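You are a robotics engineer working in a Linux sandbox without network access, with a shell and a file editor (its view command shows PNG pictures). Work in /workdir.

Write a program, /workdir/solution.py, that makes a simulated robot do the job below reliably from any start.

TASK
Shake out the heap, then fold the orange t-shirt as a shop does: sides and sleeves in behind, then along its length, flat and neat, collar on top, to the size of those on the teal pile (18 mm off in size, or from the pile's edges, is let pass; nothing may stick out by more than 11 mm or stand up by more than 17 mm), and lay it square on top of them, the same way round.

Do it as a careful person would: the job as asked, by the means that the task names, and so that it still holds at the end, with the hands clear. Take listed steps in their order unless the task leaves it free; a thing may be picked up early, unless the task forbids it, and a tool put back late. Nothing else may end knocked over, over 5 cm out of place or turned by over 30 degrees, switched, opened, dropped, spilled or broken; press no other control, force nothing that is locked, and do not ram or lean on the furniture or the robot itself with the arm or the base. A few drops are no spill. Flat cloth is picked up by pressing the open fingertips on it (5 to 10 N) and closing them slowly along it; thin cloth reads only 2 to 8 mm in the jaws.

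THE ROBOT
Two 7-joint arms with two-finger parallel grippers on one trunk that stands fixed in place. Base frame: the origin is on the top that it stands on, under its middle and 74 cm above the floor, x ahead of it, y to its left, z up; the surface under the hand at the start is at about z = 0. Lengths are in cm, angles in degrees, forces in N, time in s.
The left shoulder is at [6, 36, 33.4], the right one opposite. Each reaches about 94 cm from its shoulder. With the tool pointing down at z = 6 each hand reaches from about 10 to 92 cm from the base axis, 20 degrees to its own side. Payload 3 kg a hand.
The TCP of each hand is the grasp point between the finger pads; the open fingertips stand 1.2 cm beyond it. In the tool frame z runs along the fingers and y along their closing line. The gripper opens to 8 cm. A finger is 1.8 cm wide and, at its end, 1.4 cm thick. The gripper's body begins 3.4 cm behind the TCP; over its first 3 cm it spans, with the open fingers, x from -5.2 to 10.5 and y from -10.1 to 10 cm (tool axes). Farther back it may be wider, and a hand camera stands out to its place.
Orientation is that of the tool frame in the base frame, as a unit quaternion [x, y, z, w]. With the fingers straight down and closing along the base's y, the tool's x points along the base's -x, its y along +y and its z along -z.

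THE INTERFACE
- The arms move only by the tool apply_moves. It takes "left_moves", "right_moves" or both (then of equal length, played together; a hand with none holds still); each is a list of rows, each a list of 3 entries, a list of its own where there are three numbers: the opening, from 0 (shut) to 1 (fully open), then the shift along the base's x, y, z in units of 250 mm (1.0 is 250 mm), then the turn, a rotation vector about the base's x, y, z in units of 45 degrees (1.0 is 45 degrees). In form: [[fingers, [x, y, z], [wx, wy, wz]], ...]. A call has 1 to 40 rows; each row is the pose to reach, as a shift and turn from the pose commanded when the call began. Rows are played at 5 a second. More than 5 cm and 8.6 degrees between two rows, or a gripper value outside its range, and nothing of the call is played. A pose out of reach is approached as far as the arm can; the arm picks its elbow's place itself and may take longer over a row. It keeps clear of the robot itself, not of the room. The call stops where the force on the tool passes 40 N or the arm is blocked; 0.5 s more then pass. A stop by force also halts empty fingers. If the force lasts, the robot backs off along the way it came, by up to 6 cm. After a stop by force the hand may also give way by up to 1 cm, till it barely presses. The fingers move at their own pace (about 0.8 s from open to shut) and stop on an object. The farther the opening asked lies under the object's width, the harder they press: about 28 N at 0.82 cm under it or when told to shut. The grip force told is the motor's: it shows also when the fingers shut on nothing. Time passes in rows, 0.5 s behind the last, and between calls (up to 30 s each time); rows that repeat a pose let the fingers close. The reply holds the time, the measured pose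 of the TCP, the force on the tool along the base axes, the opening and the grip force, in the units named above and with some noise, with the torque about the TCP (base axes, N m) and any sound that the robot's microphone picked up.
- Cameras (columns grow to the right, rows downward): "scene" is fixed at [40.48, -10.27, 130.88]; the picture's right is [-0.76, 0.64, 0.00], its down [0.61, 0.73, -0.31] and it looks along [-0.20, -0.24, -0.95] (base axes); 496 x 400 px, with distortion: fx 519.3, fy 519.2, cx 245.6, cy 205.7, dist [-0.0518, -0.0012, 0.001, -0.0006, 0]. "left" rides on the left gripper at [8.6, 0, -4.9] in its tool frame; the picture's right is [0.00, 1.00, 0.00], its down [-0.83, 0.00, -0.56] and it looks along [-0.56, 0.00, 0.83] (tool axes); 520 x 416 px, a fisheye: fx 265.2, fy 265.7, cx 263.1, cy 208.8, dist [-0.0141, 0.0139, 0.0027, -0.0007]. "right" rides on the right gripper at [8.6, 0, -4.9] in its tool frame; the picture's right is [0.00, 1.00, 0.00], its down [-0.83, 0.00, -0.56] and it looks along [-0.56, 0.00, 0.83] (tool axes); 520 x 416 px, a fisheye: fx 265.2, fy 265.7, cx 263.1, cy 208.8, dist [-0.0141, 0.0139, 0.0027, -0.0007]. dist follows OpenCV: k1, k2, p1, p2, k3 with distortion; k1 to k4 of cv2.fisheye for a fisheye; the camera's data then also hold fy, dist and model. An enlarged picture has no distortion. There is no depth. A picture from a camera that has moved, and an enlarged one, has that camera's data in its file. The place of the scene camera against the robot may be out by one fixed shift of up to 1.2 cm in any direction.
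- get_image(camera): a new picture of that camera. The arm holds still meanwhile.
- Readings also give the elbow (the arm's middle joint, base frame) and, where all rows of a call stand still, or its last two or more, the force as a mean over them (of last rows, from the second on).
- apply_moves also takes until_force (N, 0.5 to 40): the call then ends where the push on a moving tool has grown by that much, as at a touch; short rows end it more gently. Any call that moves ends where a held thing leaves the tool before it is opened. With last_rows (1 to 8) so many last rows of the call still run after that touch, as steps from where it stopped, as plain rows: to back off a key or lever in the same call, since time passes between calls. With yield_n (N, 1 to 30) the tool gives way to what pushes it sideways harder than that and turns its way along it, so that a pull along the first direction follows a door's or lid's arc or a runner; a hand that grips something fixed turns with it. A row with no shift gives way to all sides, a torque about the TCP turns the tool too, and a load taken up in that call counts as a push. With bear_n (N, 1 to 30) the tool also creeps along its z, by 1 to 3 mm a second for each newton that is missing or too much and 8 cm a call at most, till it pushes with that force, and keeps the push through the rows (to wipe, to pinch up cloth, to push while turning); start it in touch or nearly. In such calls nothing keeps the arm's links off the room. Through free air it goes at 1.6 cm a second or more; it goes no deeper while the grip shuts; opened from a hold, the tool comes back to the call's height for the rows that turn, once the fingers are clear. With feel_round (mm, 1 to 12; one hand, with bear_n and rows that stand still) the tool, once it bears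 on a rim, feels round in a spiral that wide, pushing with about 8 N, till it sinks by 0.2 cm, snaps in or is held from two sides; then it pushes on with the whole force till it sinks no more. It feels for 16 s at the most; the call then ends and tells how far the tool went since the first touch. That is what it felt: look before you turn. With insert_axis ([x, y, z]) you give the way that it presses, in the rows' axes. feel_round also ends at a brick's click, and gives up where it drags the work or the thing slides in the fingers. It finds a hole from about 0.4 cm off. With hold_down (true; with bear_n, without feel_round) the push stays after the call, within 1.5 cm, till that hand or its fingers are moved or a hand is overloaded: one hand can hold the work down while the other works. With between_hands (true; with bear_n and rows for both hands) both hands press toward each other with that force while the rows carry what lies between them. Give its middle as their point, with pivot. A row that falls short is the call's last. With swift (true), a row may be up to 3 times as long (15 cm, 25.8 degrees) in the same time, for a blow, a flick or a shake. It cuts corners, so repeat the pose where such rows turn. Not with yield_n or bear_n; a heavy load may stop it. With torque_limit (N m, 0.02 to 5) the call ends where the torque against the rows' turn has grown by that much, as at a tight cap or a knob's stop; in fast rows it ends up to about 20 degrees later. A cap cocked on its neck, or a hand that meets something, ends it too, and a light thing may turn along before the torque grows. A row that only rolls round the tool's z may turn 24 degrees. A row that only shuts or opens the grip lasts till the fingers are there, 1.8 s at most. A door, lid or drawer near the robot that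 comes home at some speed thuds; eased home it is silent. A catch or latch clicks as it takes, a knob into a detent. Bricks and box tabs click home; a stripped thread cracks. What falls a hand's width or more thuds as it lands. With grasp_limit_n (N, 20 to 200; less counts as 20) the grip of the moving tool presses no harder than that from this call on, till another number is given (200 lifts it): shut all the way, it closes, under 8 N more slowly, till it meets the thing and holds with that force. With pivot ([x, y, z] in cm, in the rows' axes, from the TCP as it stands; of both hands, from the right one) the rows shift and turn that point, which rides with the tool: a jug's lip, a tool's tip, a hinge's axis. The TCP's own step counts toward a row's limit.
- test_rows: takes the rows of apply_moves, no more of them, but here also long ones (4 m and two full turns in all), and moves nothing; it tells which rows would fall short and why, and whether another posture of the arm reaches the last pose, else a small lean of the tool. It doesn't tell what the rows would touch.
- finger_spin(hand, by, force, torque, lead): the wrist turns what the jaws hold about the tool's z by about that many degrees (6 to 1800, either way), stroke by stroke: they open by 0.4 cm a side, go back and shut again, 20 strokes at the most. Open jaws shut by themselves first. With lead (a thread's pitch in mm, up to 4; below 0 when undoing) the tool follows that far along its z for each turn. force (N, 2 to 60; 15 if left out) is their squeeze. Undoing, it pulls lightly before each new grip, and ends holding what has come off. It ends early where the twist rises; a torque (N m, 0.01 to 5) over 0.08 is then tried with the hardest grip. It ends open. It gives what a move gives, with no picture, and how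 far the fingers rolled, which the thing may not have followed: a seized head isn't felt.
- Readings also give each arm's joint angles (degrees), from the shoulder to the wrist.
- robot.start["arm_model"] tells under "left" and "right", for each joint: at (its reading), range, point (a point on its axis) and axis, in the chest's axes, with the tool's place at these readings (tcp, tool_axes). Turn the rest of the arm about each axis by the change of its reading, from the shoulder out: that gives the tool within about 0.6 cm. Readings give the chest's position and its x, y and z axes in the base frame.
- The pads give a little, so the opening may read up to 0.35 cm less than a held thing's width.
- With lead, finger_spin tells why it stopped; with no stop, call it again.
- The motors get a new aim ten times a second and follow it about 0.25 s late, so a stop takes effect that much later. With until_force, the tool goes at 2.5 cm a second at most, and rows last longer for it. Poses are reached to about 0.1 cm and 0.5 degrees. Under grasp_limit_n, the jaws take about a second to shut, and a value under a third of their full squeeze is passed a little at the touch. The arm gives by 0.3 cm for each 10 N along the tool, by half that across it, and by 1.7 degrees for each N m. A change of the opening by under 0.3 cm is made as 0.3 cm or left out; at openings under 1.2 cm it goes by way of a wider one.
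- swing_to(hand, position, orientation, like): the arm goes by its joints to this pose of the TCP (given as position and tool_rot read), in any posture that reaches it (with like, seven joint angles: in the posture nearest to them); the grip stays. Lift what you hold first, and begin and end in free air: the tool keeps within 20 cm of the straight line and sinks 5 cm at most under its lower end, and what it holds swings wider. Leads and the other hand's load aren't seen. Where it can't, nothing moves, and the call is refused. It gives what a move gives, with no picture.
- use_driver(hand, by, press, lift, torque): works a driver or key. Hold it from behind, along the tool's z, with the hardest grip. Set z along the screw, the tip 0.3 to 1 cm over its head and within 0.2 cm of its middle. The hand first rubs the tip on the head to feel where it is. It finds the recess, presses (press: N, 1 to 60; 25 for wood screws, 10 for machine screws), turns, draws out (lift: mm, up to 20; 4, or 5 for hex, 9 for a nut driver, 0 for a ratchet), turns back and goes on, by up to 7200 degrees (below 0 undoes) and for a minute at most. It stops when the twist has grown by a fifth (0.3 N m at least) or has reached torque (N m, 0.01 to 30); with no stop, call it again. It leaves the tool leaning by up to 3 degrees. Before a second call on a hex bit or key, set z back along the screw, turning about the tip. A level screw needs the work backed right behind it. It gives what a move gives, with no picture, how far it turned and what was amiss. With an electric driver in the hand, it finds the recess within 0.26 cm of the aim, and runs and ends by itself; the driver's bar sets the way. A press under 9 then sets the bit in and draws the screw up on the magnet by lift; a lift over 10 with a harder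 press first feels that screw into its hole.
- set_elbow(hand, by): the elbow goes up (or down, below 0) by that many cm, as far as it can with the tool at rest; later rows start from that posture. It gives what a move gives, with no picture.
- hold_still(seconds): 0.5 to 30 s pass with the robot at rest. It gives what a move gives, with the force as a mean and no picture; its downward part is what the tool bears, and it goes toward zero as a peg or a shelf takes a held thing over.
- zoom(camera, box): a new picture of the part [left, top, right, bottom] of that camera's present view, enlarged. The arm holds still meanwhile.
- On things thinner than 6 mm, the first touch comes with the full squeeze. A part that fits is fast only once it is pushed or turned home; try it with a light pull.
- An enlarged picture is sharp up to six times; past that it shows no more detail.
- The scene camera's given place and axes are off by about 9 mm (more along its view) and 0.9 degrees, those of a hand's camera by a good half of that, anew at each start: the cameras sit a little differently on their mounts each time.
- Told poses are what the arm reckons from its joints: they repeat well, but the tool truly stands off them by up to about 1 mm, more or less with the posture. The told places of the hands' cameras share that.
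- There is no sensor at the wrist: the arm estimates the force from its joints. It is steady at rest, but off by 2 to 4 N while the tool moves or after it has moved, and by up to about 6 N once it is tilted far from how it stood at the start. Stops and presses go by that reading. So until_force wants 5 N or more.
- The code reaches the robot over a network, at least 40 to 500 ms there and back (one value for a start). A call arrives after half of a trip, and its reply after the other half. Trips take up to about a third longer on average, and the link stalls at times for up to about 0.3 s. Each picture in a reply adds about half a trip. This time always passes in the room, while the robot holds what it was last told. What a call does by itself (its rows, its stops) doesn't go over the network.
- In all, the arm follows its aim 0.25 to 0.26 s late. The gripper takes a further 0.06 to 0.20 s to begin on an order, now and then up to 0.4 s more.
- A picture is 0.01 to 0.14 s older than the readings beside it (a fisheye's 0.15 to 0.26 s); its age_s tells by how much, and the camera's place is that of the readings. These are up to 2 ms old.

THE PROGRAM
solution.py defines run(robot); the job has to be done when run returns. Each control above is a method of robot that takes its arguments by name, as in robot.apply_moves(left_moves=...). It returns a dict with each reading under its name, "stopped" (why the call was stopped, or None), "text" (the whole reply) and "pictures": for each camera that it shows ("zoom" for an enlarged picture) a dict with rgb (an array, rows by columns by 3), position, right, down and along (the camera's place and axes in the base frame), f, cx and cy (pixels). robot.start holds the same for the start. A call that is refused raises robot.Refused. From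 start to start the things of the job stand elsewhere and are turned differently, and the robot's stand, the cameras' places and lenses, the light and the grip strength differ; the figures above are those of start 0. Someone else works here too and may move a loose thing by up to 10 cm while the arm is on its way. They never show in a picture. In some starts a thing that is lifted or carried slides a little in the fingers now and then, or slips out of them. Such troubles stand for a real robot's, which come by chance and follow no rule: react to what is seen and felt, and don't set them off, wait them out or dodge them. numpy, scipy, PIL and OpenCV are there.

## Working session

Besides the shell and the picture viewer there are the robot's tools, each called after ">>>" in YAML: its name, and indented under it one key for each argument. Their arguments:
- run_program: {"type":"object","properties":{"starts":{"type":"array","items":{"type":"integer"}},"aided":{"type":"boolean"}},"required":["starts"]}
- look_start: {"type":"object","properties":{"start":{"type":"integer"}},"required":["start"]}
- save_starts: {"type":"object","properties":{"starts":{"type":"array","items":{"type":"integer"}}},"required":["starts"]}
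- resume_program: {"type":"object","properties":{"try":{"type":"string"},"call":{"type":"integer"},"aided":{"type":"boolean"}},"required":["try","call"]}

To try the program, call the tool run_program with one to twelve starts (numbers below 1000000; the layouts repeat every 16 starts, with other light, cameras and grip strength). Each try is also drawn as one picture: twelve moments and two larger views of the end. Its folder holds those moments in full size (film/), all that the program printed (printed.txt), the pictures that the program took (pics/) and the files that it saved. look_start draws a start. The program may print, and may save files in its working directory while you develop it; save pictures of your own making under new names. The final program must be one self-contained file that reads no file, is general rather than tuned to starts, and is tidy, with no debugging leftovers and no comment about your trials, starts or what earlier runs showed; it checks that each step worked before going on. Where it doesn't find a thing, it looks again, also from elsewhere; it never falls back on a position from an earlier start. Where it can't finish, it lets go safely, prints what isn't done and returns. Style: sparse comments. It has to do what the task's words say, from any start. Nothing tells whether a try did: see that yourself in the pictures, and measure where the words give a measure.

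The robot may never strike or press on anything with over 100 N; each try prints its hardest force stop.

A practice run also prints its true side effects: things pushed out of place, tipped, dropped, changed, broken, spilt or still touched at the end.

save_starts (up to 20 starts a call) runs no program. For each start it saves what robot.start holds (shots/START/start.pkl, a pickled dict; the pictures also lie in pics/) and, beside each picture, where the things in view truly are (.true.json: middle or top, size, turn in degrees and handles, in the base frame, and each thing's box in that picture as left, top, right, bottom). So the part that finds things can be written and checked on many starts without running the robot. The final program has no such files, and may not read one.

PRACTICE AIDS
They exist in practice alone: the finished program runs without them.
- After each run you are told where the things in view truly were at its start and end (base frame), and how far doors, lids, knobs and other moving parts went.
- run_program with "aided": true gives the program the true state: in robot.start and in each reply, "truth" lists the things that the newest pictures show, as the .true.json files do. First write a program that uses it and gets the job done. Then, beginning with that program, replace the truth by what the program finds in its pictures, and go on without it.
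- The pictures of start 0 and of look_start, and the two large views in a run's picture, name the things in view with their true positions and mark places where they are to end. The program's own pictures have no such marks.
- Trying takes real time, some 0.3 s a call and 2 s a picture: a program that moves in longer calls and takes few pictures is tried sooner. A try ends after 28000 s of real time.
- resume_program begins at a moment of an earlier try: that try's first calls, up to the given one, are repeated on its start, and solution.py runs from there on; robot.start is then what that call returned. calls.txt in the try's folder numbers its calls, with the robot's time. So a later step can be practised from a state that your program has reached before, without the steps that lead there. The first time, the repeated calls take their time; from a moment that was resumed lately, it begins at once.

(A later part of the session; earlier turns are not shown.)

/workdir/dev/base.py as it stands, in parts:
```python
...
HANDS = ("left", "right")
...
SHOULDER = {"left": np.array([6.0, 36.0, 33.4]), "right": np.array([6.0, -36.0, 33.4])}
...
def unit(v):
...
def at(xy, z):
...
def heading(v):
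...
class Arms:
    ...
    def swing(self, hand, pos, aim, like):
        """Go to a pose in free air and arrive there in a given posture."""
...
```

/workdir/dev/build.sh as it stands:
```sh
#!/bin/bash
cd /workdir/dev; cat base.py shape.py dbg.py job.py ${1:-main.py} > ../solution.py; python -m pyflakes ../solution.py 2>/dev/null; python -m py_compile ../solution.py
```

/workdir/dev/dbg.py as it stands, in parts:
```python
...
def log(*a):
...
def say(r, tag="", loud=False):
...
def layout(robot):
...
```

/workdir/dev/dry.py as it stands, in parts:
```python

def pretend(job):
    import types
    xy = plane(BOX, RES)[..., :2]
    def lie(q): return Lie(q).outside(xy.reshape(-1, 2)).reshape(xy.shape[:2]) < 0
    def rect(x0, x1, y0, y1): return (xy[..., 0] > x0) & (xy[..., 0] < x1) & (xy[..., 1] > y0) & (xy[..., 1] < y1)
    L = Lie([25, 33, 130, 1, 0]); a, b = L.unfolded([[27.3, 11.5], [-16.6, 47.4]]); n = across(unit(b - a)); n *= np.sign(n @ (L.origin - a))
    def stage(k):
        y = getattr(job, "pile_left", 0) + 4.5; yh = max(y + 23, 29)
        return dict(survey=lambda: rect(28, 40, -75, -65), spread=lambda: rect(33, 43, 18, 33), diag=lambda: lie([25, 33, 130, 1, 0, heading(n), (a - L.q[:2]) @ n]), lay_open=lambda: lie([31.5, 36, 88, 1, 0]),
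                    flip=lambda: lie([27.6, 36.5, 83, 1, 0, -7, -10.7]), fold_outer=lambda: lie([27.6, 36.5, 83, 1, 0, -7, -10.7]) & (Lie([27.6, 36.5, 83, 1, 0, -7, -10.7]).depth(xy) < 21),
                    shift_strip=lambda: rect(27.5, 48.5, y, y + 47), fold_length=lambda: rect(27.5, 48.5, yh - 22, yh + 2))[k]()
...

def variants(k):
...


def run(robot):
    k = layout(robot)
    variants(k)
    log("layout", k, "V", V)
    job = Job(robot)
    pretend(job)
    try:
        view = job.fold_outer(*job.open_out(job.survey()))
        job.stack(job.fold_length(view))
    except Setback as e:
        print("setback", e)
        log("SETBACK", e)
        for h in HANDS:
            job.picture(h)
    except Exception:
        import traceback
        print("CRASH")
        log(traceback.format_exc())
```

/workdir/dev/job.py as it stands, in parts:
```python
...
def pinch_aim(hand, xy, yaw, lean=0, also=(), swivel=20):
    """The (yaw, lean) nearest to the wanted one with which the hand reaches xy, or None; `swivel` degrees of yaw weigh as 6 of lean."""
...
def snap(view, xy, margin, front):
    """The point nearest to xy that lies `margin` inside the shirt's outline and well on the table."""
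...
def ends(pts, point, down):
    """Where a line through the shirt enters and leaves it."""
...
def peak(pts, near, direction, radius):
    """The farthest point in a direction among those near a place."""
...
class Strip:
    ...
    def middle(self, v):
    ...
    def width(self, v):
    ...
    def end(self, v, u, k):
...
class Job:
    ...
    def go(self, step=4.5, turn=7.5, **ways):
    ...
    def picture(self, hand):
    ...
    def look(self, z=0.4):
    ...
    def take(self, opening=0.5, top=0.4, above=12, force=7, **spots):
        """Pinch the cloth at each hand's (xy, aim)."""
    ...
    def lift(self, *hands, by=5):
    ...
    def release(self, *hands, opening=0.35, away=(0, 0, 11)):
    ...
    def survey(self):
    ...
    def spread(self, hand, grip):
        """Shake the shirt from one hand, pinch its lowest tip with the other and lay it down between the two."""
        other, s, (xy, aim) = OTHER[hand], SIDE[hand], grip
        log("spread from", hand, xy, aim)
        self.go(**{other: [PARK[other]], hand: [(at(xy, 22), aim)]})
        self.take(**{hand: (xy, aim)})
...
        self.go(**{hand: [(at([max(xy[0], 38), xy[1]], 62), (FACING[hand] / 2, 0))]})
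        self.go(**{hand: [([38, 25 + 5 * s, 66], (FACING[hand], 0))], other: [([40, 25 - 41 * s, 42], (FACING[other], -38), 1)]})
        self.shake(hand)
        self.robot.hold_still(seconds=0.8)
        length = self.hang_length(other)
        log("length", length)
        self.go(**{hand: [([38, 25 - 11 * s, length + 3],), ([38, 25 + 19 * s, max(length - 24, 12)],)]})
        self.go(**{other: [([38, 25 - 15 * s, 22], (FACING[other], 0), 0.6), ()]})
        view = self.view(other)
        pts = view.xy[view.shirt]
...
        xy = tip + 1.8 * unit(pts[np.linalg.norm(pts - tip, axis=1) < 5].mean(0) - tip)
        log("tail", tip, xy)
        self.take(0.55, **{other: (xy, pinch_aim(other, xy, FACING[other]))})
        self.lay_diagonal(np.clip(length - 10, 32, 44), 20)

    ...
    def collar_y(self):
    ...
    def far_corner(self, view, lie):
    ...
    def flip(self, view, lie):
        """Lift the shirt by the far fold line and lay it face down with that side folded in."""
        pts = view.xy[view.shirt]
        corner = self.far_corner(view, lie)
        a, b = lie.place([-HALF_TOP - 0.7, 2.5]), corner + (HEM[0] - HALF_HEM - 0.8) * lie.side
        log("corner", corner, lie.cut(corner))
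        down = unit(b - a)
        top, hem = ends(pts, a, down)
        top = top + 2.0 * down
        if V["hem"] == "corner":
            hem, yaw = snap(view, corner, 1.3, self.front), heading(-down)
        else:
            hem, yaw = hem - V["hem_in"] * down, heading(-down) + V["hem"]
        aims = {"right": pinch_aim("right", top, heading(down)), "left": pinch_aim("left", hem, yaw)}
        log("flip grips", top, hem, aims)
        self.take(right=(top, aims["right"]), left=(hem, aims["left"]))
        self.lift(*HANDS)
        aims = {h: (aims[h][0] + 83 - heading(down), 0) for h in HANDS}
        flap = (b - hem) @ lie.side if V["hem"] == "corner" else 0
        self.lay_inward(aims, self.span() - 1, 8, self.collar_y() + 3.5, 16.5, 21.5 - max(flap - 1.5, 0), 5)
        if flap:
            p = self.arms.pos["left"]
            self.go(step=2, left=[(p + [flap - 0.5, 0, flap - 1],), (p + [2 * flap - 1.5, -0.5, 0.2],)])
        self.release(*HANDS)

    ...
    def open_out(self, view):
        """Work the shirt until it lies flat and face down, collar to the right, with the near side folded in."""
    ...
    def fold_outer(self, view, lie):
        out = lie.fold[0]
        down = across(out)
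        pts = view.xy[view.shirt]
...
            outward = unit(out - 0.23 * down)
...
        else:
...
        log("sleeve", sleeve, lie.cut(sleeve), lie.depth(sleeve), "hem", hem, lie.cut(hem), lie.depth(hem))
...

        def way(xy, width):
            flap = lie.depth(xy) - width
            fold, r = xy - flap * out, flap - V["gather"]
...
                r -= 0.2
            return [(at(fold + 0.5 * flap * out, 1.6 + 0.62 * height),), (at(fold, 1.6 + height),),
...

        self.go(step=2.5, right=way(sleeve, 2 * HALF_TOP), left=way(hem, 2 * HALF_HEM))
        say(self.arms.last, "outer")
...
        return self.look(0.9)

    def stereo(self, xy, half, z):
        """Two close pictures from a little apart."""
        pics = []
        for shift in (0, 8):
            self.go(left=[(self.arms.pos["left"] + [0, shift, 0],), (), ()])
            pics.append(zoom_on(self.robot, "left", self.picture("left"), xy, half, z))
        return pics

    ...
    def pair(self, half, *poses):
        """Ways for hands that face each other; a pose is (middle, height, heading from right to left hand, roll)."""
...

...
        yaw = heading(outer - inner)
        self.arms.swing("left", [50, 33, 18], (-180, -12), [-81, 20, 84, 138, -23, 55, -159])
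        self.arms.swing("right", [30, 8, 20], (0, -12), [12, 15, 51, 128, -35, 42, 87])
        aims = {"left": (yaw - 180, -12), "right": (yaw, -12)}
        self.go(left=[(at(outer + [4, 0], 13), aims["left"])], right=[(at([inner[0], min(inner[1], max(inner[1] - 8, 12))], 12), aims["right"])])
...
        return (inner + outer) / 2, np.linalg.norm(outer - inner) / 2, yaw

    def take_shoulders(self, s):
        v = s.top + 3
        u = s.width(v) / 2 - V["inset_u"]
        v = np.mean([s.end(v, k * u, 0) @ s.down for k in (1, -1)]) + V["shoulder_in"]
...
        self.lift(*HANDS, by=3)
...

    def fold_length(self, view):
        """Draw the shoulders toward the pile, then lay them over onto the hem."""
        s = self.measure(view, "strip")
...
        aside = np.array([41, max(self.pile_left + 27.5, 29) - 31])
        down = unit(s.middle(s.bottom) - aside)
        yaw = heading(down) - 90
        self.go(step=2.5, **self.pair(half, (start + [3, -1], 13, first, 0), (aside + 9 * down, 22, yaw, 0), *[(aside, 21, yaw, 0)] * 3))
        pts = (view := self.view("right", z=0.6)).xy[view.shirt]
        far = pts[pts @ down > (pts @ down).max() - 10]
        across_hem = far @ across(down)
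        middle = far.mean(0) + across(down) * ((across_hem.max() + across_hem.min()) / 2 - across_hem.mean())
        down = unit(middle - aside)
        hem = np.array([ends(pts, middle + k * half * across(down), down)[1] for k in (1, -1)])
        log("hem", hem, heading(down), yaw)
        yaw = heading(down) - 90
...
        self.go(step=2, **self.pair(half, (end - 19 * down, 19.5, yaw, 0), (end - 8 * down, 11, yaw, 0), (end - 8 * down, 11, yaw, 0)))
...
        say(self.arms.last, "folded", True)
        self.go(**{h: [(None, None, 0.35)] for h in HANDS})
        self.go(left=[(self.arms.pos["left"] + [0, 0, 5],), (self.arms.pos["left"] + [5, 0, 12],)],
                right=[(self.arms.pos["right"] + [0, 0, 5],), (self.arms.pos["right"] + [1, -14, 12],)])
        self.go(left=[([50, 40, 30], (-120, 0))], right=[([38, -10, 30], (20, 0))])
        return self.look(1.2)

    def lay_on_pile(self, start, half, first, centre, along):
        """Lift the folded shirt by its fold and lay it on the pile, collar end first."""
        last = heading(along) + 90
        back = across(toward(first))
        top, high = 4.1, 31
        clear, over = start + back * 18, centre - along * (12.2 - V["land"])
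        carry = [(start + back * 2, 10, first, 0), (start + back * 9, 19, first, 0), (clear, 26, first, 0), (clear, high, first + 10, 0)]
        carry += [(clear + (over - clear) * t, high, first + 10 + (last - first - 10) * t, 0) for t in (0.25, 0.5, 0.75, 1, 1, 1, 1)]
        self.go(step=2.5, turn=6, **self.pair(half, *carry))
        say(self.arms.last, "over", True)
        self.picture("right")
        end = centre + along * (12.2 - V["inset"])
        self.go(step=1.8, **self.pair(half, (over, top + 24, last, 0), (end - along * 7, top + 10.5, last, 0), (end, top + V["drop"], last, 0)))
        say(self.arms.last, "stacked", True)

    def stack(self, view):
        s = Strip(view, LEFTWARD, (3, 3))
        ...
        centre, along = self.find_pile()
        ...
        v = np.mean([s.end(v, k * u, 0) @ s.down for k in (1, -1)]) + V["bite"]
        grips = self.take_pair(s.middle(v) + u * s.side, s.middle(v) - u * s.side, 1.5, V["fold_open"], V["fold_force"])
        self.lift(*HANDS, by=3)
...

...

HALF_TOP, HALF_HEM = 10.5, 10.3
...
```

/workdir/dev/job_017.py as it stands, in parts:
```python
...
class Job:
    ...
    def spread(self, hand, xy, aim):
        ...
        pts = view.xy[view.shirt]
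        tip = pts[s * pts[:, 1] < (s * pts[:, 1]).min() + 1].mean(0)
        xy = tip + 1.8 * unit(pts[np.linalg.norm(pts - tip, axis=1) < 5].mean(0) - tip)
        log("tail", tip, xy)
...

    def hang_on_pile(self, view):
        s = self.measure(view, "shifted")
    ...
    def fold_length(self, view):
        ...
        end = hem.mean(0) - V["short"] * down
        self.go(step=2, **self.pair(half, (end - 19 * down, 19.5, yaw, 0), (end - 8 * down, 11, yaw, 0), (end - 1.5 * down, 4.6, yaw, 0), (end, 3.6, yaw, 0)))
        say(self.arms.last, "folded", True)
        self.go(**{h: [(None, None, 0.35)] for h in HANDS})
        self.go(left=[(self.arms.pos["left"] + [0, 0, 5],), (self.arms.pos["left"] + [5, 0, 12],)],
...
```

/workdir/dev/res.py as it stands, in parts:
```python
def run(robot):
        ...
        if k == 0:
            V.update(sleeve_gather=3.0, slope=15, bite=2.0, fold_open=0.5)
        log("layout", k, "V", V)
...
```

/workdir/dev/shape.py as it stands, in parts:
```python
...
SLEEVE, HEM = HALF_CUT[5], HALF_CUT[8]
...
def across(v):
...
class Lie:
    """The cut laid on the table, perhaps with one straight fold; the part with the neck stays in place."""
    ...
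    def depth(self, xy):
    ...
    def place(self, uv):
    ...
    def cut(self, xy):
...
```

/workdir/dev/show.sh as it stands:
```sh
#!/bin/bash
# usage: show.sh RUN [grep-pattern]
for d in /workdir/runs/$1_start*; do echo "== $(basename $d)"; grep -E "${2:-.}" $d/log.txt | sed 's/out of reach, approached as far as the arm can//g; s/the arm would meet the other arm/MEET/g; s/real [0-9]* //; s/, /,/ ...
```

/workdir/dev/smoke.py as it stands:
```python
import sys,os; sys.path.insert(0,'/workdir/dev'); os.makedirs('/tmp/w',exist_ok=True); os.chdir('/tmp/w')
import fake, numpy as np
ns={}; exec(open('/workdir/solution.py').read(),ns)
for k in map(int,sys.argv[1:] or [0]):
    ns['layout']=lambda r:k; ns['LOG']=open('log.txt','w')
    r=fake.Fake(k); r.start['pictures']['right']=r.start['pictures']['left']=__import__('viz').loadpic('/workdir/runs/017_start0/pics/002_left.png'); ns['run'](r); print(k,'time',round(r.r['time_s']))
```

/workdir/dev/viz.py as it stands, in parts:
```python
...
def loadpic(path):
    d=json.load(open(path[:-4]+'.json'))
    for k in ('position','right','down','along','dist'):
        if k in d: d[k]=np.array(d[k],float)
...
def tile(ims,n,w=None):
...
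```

View /workdir/pics/a.png

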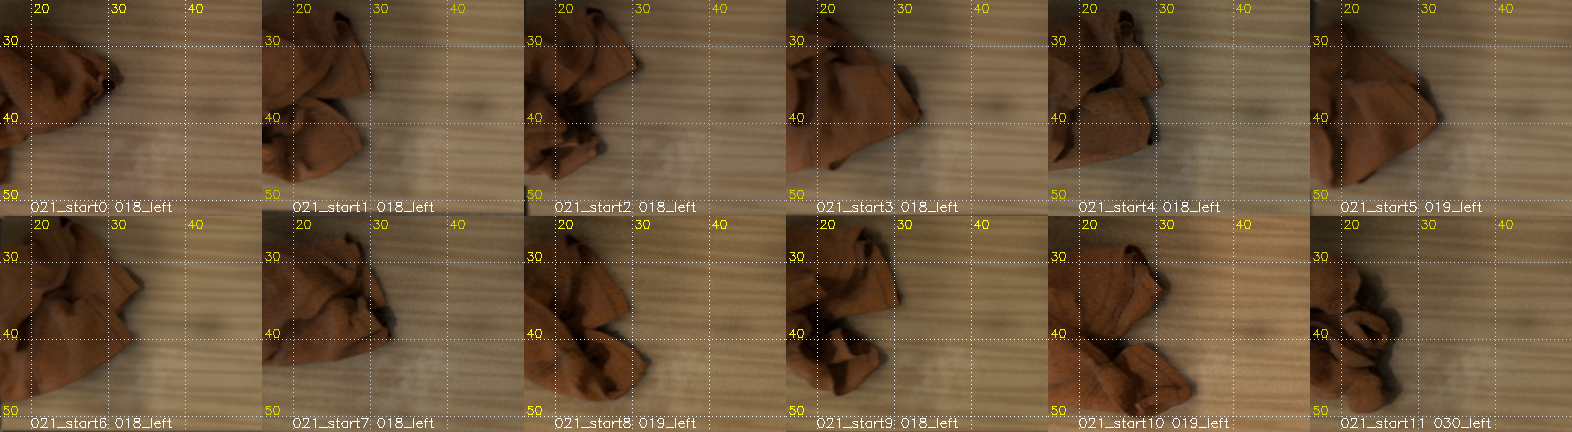

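```bash
cd /workdir; python - <<'EOF'
s=open('/workdir/dev/job.py').read()
old=s[s.index("        outward = unit(out - 0.23 * down)"):s.index("    def stereo(self")]
new='''        if V["tip"]:
            outward = unit(out - 0.23 * down)
            sleeve = peak(pts, lie.place(SLEEVE * [-1, 1]), outward, 6) - 1.8 * outward
            sleeve, yaw = sleeve - outward * max(0, sleeve[0] - self.front + 1.8), heading(-outward)
        else:
            line = lie.place([[-u, 4.5 + 0.62 * (u - 16)] for u in np.arange(23, 18, -0.5)])
            sleeve, yaw = ends(pts, line[np.argmax(line[:, 0] < self.front - 3.6)], down)[0] + 2.5 * down, heading(down)
        hem = snap(view, self.far_corner(view, lie), 1.4, self.front)
        log("sleeve", sleeve, lie.cut(sleeve), lie.depth(sleeve), "hem", hem, lie.cut(hem), lie.depth(hem))
        self.take(0.5, right=(sleeve, pinch_aim("right", sleeve, yaw)), left=(hem, pinch_aim("left", hem, heading(-down))))

        def way(xy, width):
            flap = lie.depth(xy) - width
            fold, r = xy - flap * out, flap - V["gather"]
            height = max(0.8 * r, 4.5)
            while np.linalg.norm(fold - r * out - SHOULDER["left"][:2]) < 21:
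                r -= 0.2
            return [(at(fold + 0.5 * flap * out, 1.6 + 0.62 * height),), (at(fold, 1.6 + height),),
                    (at(fold - 0.6 * r * out, 2 + 0.55 * height),), (at(fold - r * out, 3.2),)]

        self.go(step=2.5, right=way(sleeve, 2 * HALF_TOP), left=way(hem, 2 * HALF_HEM))
        say(self.arms.last, "outer")
        self.release(*HANDS, away=[2, -3, 6])
        return self.look(0.9)

'''
s=s.replace(old,new)
s=s.replace("lie.place([-HALF_TOP + 0.8, 2.5]), corner + (HEM[0] - HALF_HEM) * lie.side","lie.place([-HALF_TOP - 0.7, 2.5]), corner + (HEM[0] - HALF_HEM - 0.8) * lie.side")
s=s.replace("self.collar_y() + 4.5, 15.5, 21.5 -","self.collar_y() + 3.5, 16.5, 21.5 -")
s=s.replace('''        self.take(**{hand: (xy, aim)})
''','''        self.take(**{hand: (xy, aim)})
        self.lift(hand)
''')
s=s.replace('''        tip = pts[s * pts[:, 1] < (s * pts[:, 1]).min() + 1].mean(0)
''','''        score = pts @ [-0.35, -s]
        tip = pts[score > score.max() - 0.7].mean(0)
''')
old=s[s.index("    def take_pair(self"):s.index("    def hang_on_pile(self")]
new='''    def take_pair(self, inner, outer, top, opening, force):
        yaw = heading(outer - inner)
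        self.arms.swing("left", [50, 33, 18], (-180, -12), [-81, 20, 84, 138, -23, 55, -159])
        self.arms.swing("right", [30, 8, 20], (0, -12), [12, 15, 51, 128, -35, 42, 87])
        aims = {"left": (yaw - 180, -12), "right": (yaw, -12)}
        self.go(left=[(at(outer + [4, 0], 13), aims["left"])], right=[(at([inner[0], min(inner[1], max(inner[1] - 8, 12))], 12), aims["right"])])
        self.take(opening, top, 6, force, left=(outer, aims["left"]), right=(inner, aims["right"]))
        return (inner + outer) / 2, np.linalg.norm(outer - inner) / 2, yaw

    def take_shoulders(self, s):
        v = s.top + 3
        u = s.width(v) / 2 - V["inset_u"]
        v = np.mean([s.end(v, k * u, 0) @ s.down for k in (1, -1)]) + V["shoulder_in"]
        inner, outer = s.middle(v) + u * s.side, s.middle(v) - u * s.side
        while np.linalg.norm(inner - SHOULDER["left"][:2]) < 20.3:
            inner = inner - 0.2 * s.side
        log("shoulders", s.middle(v), u, v - s.top, inner, outer)
        start, half, yaw = self.take_pair(inner, outer, 0.7, V["shoulder_open"], V["shoulder_force"])
        self.lift(*HANDS, by=3)
        return start, half, yaw, (start - s.middle(v)) @ s.side

'''
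s=s.replace(old,new)
s=s.replace(s[s.index("    def hang_on_pile(self"):s.index("    def fold_length(self")],"")
s=s.replace("start, half, first, length = self.take_shoulders(s)","start, half, first, offset = self.take_shoulders(s)")
s=s.replace('end = hem.mean(0) - V["short"] * down','end = hem.mean(0) - V["short"] * down + offset * across(down)')
s=s.replace('''(end - 8 * down, 11, yaw, 0), (end - 1.5 * down, 4.6, yaw, 0), (end, 3.6, yaw, 0)))
        say(self.arms.last, "folded", True)
''','''(end - 8 * down, 11, yaw, 0), (end - 8 * down, 11, yaw, 0)))
        self.picture("left"), self.picture("right")
        self.go(step=2, **self.pair(half, (end - 1.5 * down, 4.6, yaw, 0), (end, 3.6, yaw, 0)))
        say(self.arms.last, "folded", True)
''')
s=s.replace('1.5, V["fold_open"])','1.5, V["fold_open"], V["fold_force"])')
s=s.replace("(end - along * 7, top + 12, last, 0)","(end - along * 7, top + 10.5, last, 0)")
s=s[:s.index("HALF_TOP, HALF_HEM =")]+'''HALF_TOP, HALF_HEM = 10.5, 10.3
V = dict(pull=2.0, hem=90, hem_in=1.0, tip=0, gather=3.0, short=2.2, bite=1.2, inset=2.2, drop=3.0, drag=14,
         inset_u=2.6, shoulder_in=3.0, shoulder_open=0.7, shoulder_force=10, fold_u=2.5, fold_open=0.7, fold_force=7, land=0.5, limit=215)
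'''
open('/workdir/dev/job.py','w').write(s)
open('/workdir/dev/main.py','w').write('''

def variants(k):
    V["hem"], V["hem_in"] = ((90, 1.0), (0, 1.8))[k % 2]
    V["tip"] = k // 2 % 2
    V["shoulder_in"], V["shoulder_open"], V["shoulder_force"] = ((3.0, 0.7, 10), (2.2, 0.85, 10), (3.0, 0.7, 7))[k % 3]
    V["bite"], V["fold_open"] = ((1.2, 0.7), (2.8, 0.6), (0.8, 0.5))[k // 4 % 3]


def run(robot):
    k = layout(robot)
    variants(k)
    log("layout", k, "V", V)
    job = Job(robot)
    try:
        view = job.fold_outer(*job.open_out(job.survey()))
        job.stack(job.fold_length(view))
    except Setback as e:
        print("setback", e)
        log("SETBACK", e)
        for h in HANDS:
            job.picture(h)
    except Exception:
        import traceback
        print("CRASH")
        log(traceback.format_exc())
''')
s=open('/workdir/dev/dry.py').read()
s=s[:s.index("def run(robot)")]+open('/workdir/dev/main.py').read().lstrip("\n").replace("    try:","    pretend(job)\n    try:",1)
s=s.replace("lie([27.3, 37, 83, 1, 0, -7, -10.7])","lie([27.6, 36.5, 83, 1, 0, -7, -10.7])").replace("Lie([27.3, 37, 83,","Lie([27.6, 36.5, 83,")
open('/workdir/dev/dry.py','w').write(s)
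EOF
dev/build.sh dry.py; python dev/smoke.py 1 2; grep -E "shoulders|hem |outer|CRASH|Trace|SETB|Error" /tmp/w/log.txt | cut -c1-250
```

```text
1 time 194
2 time 195
sleeve [50.4, 21.5] [-24.5, 11.6] 35.15 hem [45.6, 56.8] [-15.4, 46.1] 26.1
outer real 6 sim 131.4 L [37.7, 57.8, 3.2] 0.4 [0.0, 0.0, 0.0] R [25.3, 24.5, 3.2] 0.4 [0.0, 0.0, 0.0] 
shoulders [25.0, 17.3] 7.96 4.23 [17.1, 18.2] [32.9, 16.3]
hem [[29.4, 31.1], [45.4, 31.1]] 96.25 9.8
```

>>> run_program:
  starts: [1,2,6,9]
  aided: true

```text
start 1: the program ran to its end; ended at 232 s after 97 calls; force stops 0; side effects: none; picture: runs/027_start1/film.png
truly, at the start (base frame, cm): orange t-shirt middle [26.2, -45.4, 3.6], its own corners (two of the hem, then the upper outer ends) [[26.6, -38.1, 0.3], [28.3, -46.6, 2.0], [16.1, -47.0, 0.1], [33.9, -40.0, 0.1]], the middle of its top edge [21.4, -54.7, 0.3], 17% lying open; folded teal t-shirt middle [32.4, -6.4, 3.1], turned 115.0 degrees; folded teal t-shirt middle [31.6, -7.3, 1.0], turned 112.0 degrees
truly, at the end (base frame, cm): orange t-shirt middle [26.2, -45.4, 3.6], its own corners (two of the hem, then the upper outer ends) [[26.6, -38.1, 0.3], [28.3, -46.6, 2.0], [16.1, -47.0, 0.1], [33.9, -40.0, 0.1]], the middle of its top edge [21.4, -54.7, 0.3], 17% lying open; folded teal t-shirt middle [32.4, -6.4, 3.1], turned 115.0 degrees; folded teal t-shirt middle [31.6, -7.3, 1.0], turned 112.0 degrees

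start 2: the program ran to its end; ended at 227 s after 94 calls; force stops 0; side effects: none; picture: runs/027_start2/film.png
truly, at the start (base frame, cm): orange t-shirt middle [26.2, -45.4, 3.6], its own corners (two of the hem, then the upper outer ends) [[26.6, -38.1, 0.3], [28.3, -46.6, 2.0], [16.1, -47.0, 0.1], [33.9, -40.0, 0.1]], the middle of its top edge [21.4, -54.7, 0.3], 17% lying open; folded teal t-shirt middle [28.8, -6.2, 3.1], turned 95.0 degrees; folded teal t-shirt middle [27.6, -7.0, 1.0], turned 93.0 degrees
truly, at the end (base frame, cm): orange t-shirt middle [26.2, -45.4, 3.6], its own corners (two of the hem, then the upper outer ends) [[26.6, -38.1, 0.3], [28.3, -46.6, 2.0], [16.1, -47.0, 0.1], [33.9, -40.0, 0.1]], the middle of its top edge [21.4, -54.7, 0.3], 17% lying open; folded teal t-shirt middle [28.8, -6.2, 3.1], turned 95.0 degrees; folded teal t-shirt middle [27.6, -7.0, 1.0], turned 93.0 degrees

start 6: the program ran to its end; ended at 234 s after 96 calls; force stops 0; side effects: none; picture: runs/027_start6/film.png
truly, at the start (base frame, cm): orange t-shirt middle [26.2, -45.4, 3.6], its own corners (two of the hem, then the upper outer ends) [[26.6, -38.1, 0.3], [28.3, -46.6, 2.0], [16.1, -47.0, 0.1], [33.9, -40.0, 0.1]], the middle of its top edge [21.4, -54.7, 0.3], 17% lying open; folded teal t-shirt middle [32.5, -4.5, 3.1], turned 107.0 degrees; folded teal t-shirt middle [31.5, -5.8, 1.0], turned 104.0 degrees
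truly, at the end (base frame, cm): orange t-shirt middle [26.2, -45.4, 3.6], its own corners (two of the hem, then the upper outer ends) [[26.6, -38.1, 0.3], [28.3, -46.6, 2.0], [16.1, -47.0, 0.1], [33.9, -40.0, 0.1]], the middle of its top edge [21.4, -54.7, 0.3], 17% lying open; folded teal t-shirt middle [32.5, -4.5, 3.1], turned 107.0 degrees; folded teal t-shirt middle [31.5, -5.8, 1.0], turned 104.0 degrees

start 9: the program ran to its end; ended at 244 s after 95 calls; force stops 0; side effects: none; picture: runs/027_start9/film.png
truly, at the start (base frame, cm): orange t-shirt middle [26.2, -45.4, 3.6], its own corners (two of the hem, then the upper outer ends) [[26.6, -38.1, 0.3], [28.3, -46.6, 2.0], [16.1, -47.0, 0.1], [33.9, -40.0, 0.1]], the middle of its top edge [21.4, -54.7, 0.3], 17% lying open; folded teal t-shirt middle [27.8, -6.1, 3.1], turned 111.0 degrees; folded teal t-shirt middle [27.0, -7.2, 1.0], turned 108.0 degrees
truly, at the end (base frame, cm): orange t-shirt middle [26.2, -45.4, 3.6], its own corners (two of the hem, then the upper outer ends) [[26.6, -38.1, 0.3], [28.3, -46.6, 2.0], [16.1, -47.0, 0.1], [33.9, -40.0, 0.1]], the middle of its top edge [21.4, -54.7, 0.3], 17% lying open; folded teal t-shirt middle [27.8, -6.1, 3.1], turned 111.0 degrees; folded teal t-shirt middle [27.0, -7.2, 1.0], turned 108.0 degrees
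```

```bash
cd /workdir; R=$(ls runs | tail -1 | cut -c1-3); dev/show.sh $R "SHORT|SETB|CRASH|setback" 250
```

```text
== 027_start1
== 027_start2
== 027_start6
== 027_start9
```

```bash
cd /workdir; sed -i 's/V.update(sleeve_gather=3.0, slope=15, /V.update(tip=1, /' dev/res.py; dev/build.sh res.py
```

```text
(no output)
```

>>> resume_program:
  try: "021_start2"
  call: 63
  aided: true

```text
start 2: the program ran to its end; ended at 275 s after 68 calls; force stops 0; side effects: none; picture: runs/028_start2/film.png
truly, at the start (base frame, cm): orange t-shirt middle [26.2, -45.4, 3.6], its own corners (two of the hem, then the upper outer ends) [[26.6, -38.1, 0.3], [28.3, -46.6, 2.0], [16.1, -47.0, 0.1], [33.9, -40.0, 0.1]], the middle of its top edge [21.4, -54.7, 0.3], 17% lying open; folded teal t-shirt middle [28.8, -6.2, 3.1], turned 95.0 degrees; folded teal t-shirt middle [27.6, -7.0, 1.0], turned 93.0 degrees
truly, at the end (base frame, cm): orange t-shirt middle [28.7, -7.1, 5.2], its own corners (two of the hem, then the upper outer ends) [[17.4, -18.7, 3.0], [16.6, -2.2, 5.2], [24.0, -3.6, 4.9], [20.9, -11.3, 4.7]], the middle of its top edge [17.5, -7.1, 4.8], 31% lying open; folded teal t-shirt middle [28.8, -6.2, 3.1], turned 95.0 degrees; folded teal t-shirt middle [27.6, -7.0, 1.0], turned 93.0 degrees
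```

```bash
cd /workdir; grep -v -E "joints|swing|posture|layout" runs/028_start2/log.txt | uniq | cut -c1-200; python dev/relief.py 1 380 028_start2
```

```text
   truth [[26.9, 62.8, 0.8], [46.2, 59.8, 0.2], [49.7, 21.7, 0.5], [30.2, 25.6, 1.1], [22.0, 15.7, 0.2]] open 0.74 top 2.1
pile [28.6, -6.3] [22.9, 20.6] 95.44
   truth [[26.9, 62.8, 0.8], [46.2, 59.8, 0.2], [49.7, 21.7, 0.5], [30.2, 25.6, 1.1], [22.0, 15.7, 0.2]] open 0.74 top 2.1
half folded [25.1, 38.2, 80.4, 1.0, -0.0, -7.6, -9.6] miss 0.01 fold at [8.6, 10.6]
sleeve [45.7, 21.8] [-22.9, 11.1] 32.17 hem [45.0, 58.2] [-15.9, 46.5] 26.68
pinch 0.50 7 real 66 sim 161.7 L [45.1, 58.2, 1.5] 0.25 [-1.4, -0.4, 7.0] R [45.7, 22.0, 1.5] 0.34 [-1.1, -0.1, 6.5] 
outer real 91 sim 164.5 L [35.9, 59.4, 3.1] 0.25 [-0.3, 1.1, 2.2] R [26.6, 24.2, 2.8] 0.33 [-0.4, -1.3, 0.6] 
   truth [[27.3, 62.5, 0.8], [37.5, 60.9, 1.1], [29.7, 22.7, 2.0], [30.3, 25.2, 0.7], [23.2, 15.3, 0.2]] open 0.55 top 3.0
strip widths 20.38 21.76 length 48.62 heading 82.12 ends [23.7, 13.8] [30.4, 61.9]
   truth [[27.3, 62.5, 0.8], [37.5, 60.9, 1.1], [29.7, 22.7, 2.0], [30.3, 25.2, 0.7], [23.2, 15.3, 0.2]] open 0.55 top 3.0
shoulders [24.3, 17.9] 7.57 4.15 [17.0, 18.9] [31.8, 16.8]
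pinch 0.70 10 real 220 sim 199.7 L [31.7, 16.8, 1.8] 0.39 [-0.8, 1.3, 13.1] R [17.3, 19.0, 1.7] 0.62 [-3.0, -0.7, 10.1] 
lifted real 233 sim 201.2 L [31.6, 16.8, 4.5] 0.39 [-1.1, 0.4, 0.8] R [17.3, 18.8, 4.3] 0.33 [0.4, -1.6, -1.6] 
   truth [[30.9, 31.6, 0.8], [40.8, 33.9, 1.1], [45.9, 8.8, 13.0], [45.3, 3.0, 13.3], [40.5, -1.3, 18.9]] open 0.4 top 21.9
hem [[28.7, 29.8], [43.4, 32.8]] 99.15 9.79
   truth [[30.9, 31.6, 0.8], [40.9, 33.8, 1.1], [38.6, 23.5, 1.4], [42.3, 20.8, 3.6], [37.3, 19.4, 9.1]] open 0.3 top 12.0
folded real 319 sim 211.2 L [43.9, 30.3, 3.6] 0.39 [0.7, -1.6, 2.3] R [29.1, 27.8, 3.6] 0.33 [-0.4, -3.3, 0.6] 
   truth [[30.8, 32.5, 0.8], [40.9, 34.8, 1.1], [37.8, 24.9, 0.4], [41.7, 24.5, 1.9], [36.2, 27.7, 2.8]] open 0.28 top 5.7
bundle 21.48 21.61 22.91 105.52
   truth [[30.8, 32.5, 0.8], [40.9, 34.8, 1.1], [37.8, 24.9, 0.4], [41.7, 24.5, 1.9], [36.2, 27.7, 2.8]] open 0.28 top 5.7
pile [28.6, -6.5] [22.9, 20.6] 95.31
pinch 0.70 7 real 425 sim 249.7 L [47.4, 15.0, 2.6] 0.59 [-1.1, 0.2, 7.2] R [32.0, 10.6, 2.1] 0.36 [-0.3, -3.3, 5.2] 
lifted real 433 sim 250.7 L [47.3, 15.1, 5.3] 0.57 [-1.1, -1.0, 1.4] R [31.9, 10.6, 4.9] 0.36 [-1.6, -2.3, -3.0] 
over real 503 sim 259.2 L [16.2, 0.6, 31.0] 0.52 [-0.4, 0.6, 1.0] R [17.7, -15.8, 31.0] 0.34 [0.4, -0.8, -0.6] 
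   truth [[18.1, -16.9, 5.6], [15.2, -2.9, 6.7], [16.9, -3.9, 14.8], [16.2, -10.2, 12.1], [13.2, -7.3, 9.0]] open 0.12 top 31.3
stacked real 556 sim 264.0 L [37.8, 2.7, 7.2] 0.55 [-2.8, -0.7, 3.9] R [39.3, -13.8, 7.1] 0.34 [-2.5, -1.5, 1.9] 
   truth [[17.4, -18.7, 3.0], [16.6, -2.2, 5.2], [24.0, -3.6, 4.9], [20.9, -11.3, 4.7], [17.5, -7.1, 4.8]] open 0.31 top 7.6
```

View /workdir/pics/a.png

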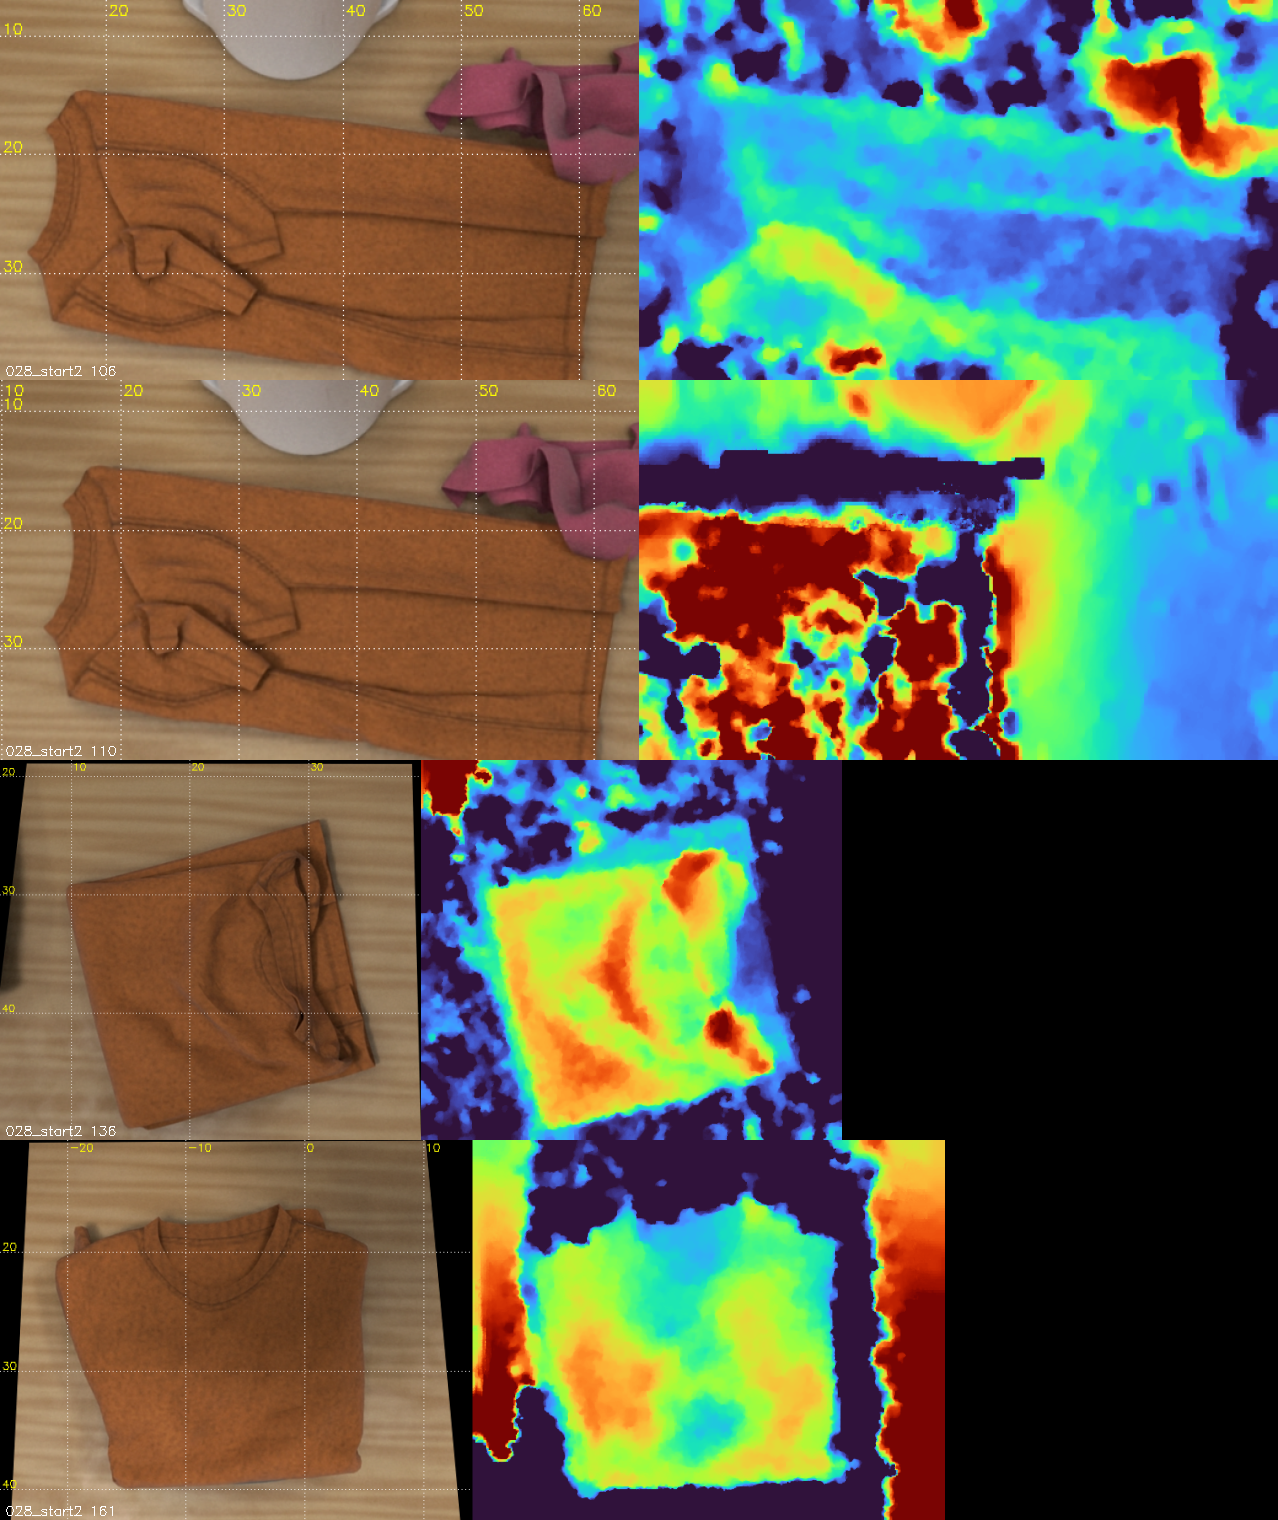

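```bash
cd /workdir; ls runs/028_start2/pics | grep png | tr '\n' ' '; awk '{printf "%s:%s(%s) ", $1, $2, substr($4,1,3)}' runs/028_start2/calls.txt | cut -c900-; python - <<'EOF'
import sys; sys.path.insert(0,'dev')
from viz import *
P=sorted(glob.glob('runs/028_start2/pics/*.png'))
ims=[]
for p in P:
    pic=loadpic(p)
    if 'zoom' in p or 'scene' in p or pic['position'][2]>40: continue
    im=pic['rgb'][:,:,::-1]; im=np.clip(im*(95/np.median(im[im>8])),0,255).astype(np.uint8).copy(); cv2.putText(im,p[-13:],(5,15),0,0.5,(255,255,255),1); ims.append(im)
cv2.imwrite('pics/a.png',tile(ims[-4:],2))
EOF
```

```text
085_left.png 087_left.png 088_zoom.png 092_left.png 103_left.png 105_left.png 106_zoom.png 109_left.png 110_zoom.png 120_right.png 122_left.png 123_right.png 133_left.png 135_left.png 136_zoom.png 138_left.png 139_zoom.png 141_left.png 142_zoom.png 152_right.png 160_left.png 161_zoom.png 163_left.png 164_zoom.png .0(get) 70:155.1(app) 71:161.7(app) 72:164.5(app) 73:170.0(app) 74:171.2(app) 75:172.6(app) 76:176.3(app) 77:177.9(swi) 78:178.0(get) 79:179.3(app) 80:179.4(get) 81:179.5(zoo) 82:180.9(app) 83:181.0(get) 84:181.1(zoo) 85:185.5(swi) 86:189.2(swi) 87:190.9(app) 88:192.8(app) 89:199.7(app) 90:201.2(app) 91:205.4(app) 92:205.5(get) 93:209.1(app) 94:209.2(get) 95:209.3(get) 96:211.2(app) 97:212.3(app) 98:214.1(app) 99:216.1(app) 100:220.3(app) 101:225.2(swi) 102:227.0(swi) 103:227.0(get) 104:228.4(app) 105:228.4(get) 106:228.6(zoo) 107:230.2(app) 108:230.2(get) 109:230.3(zoo) 110:233.6(app) 111:233.6(get) 112:233.8(zoo) 113:239.5(swi) 114:243.4(swi) 115:245.1(app) 116:246.4(app) 117:249.7(app) 118:250.7(app) 119:259.2(app) 120:259.3(get) 121:264.0(app) 122:265.4(app) 123:267.1(app) 124:269.3(app) 125:271.9(app) 126:273.0(app) 127:273.1(get) 128:273.2(zoo) 129:274.6(app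) 130:274.7(get) 131:274.8(zoo) 
```

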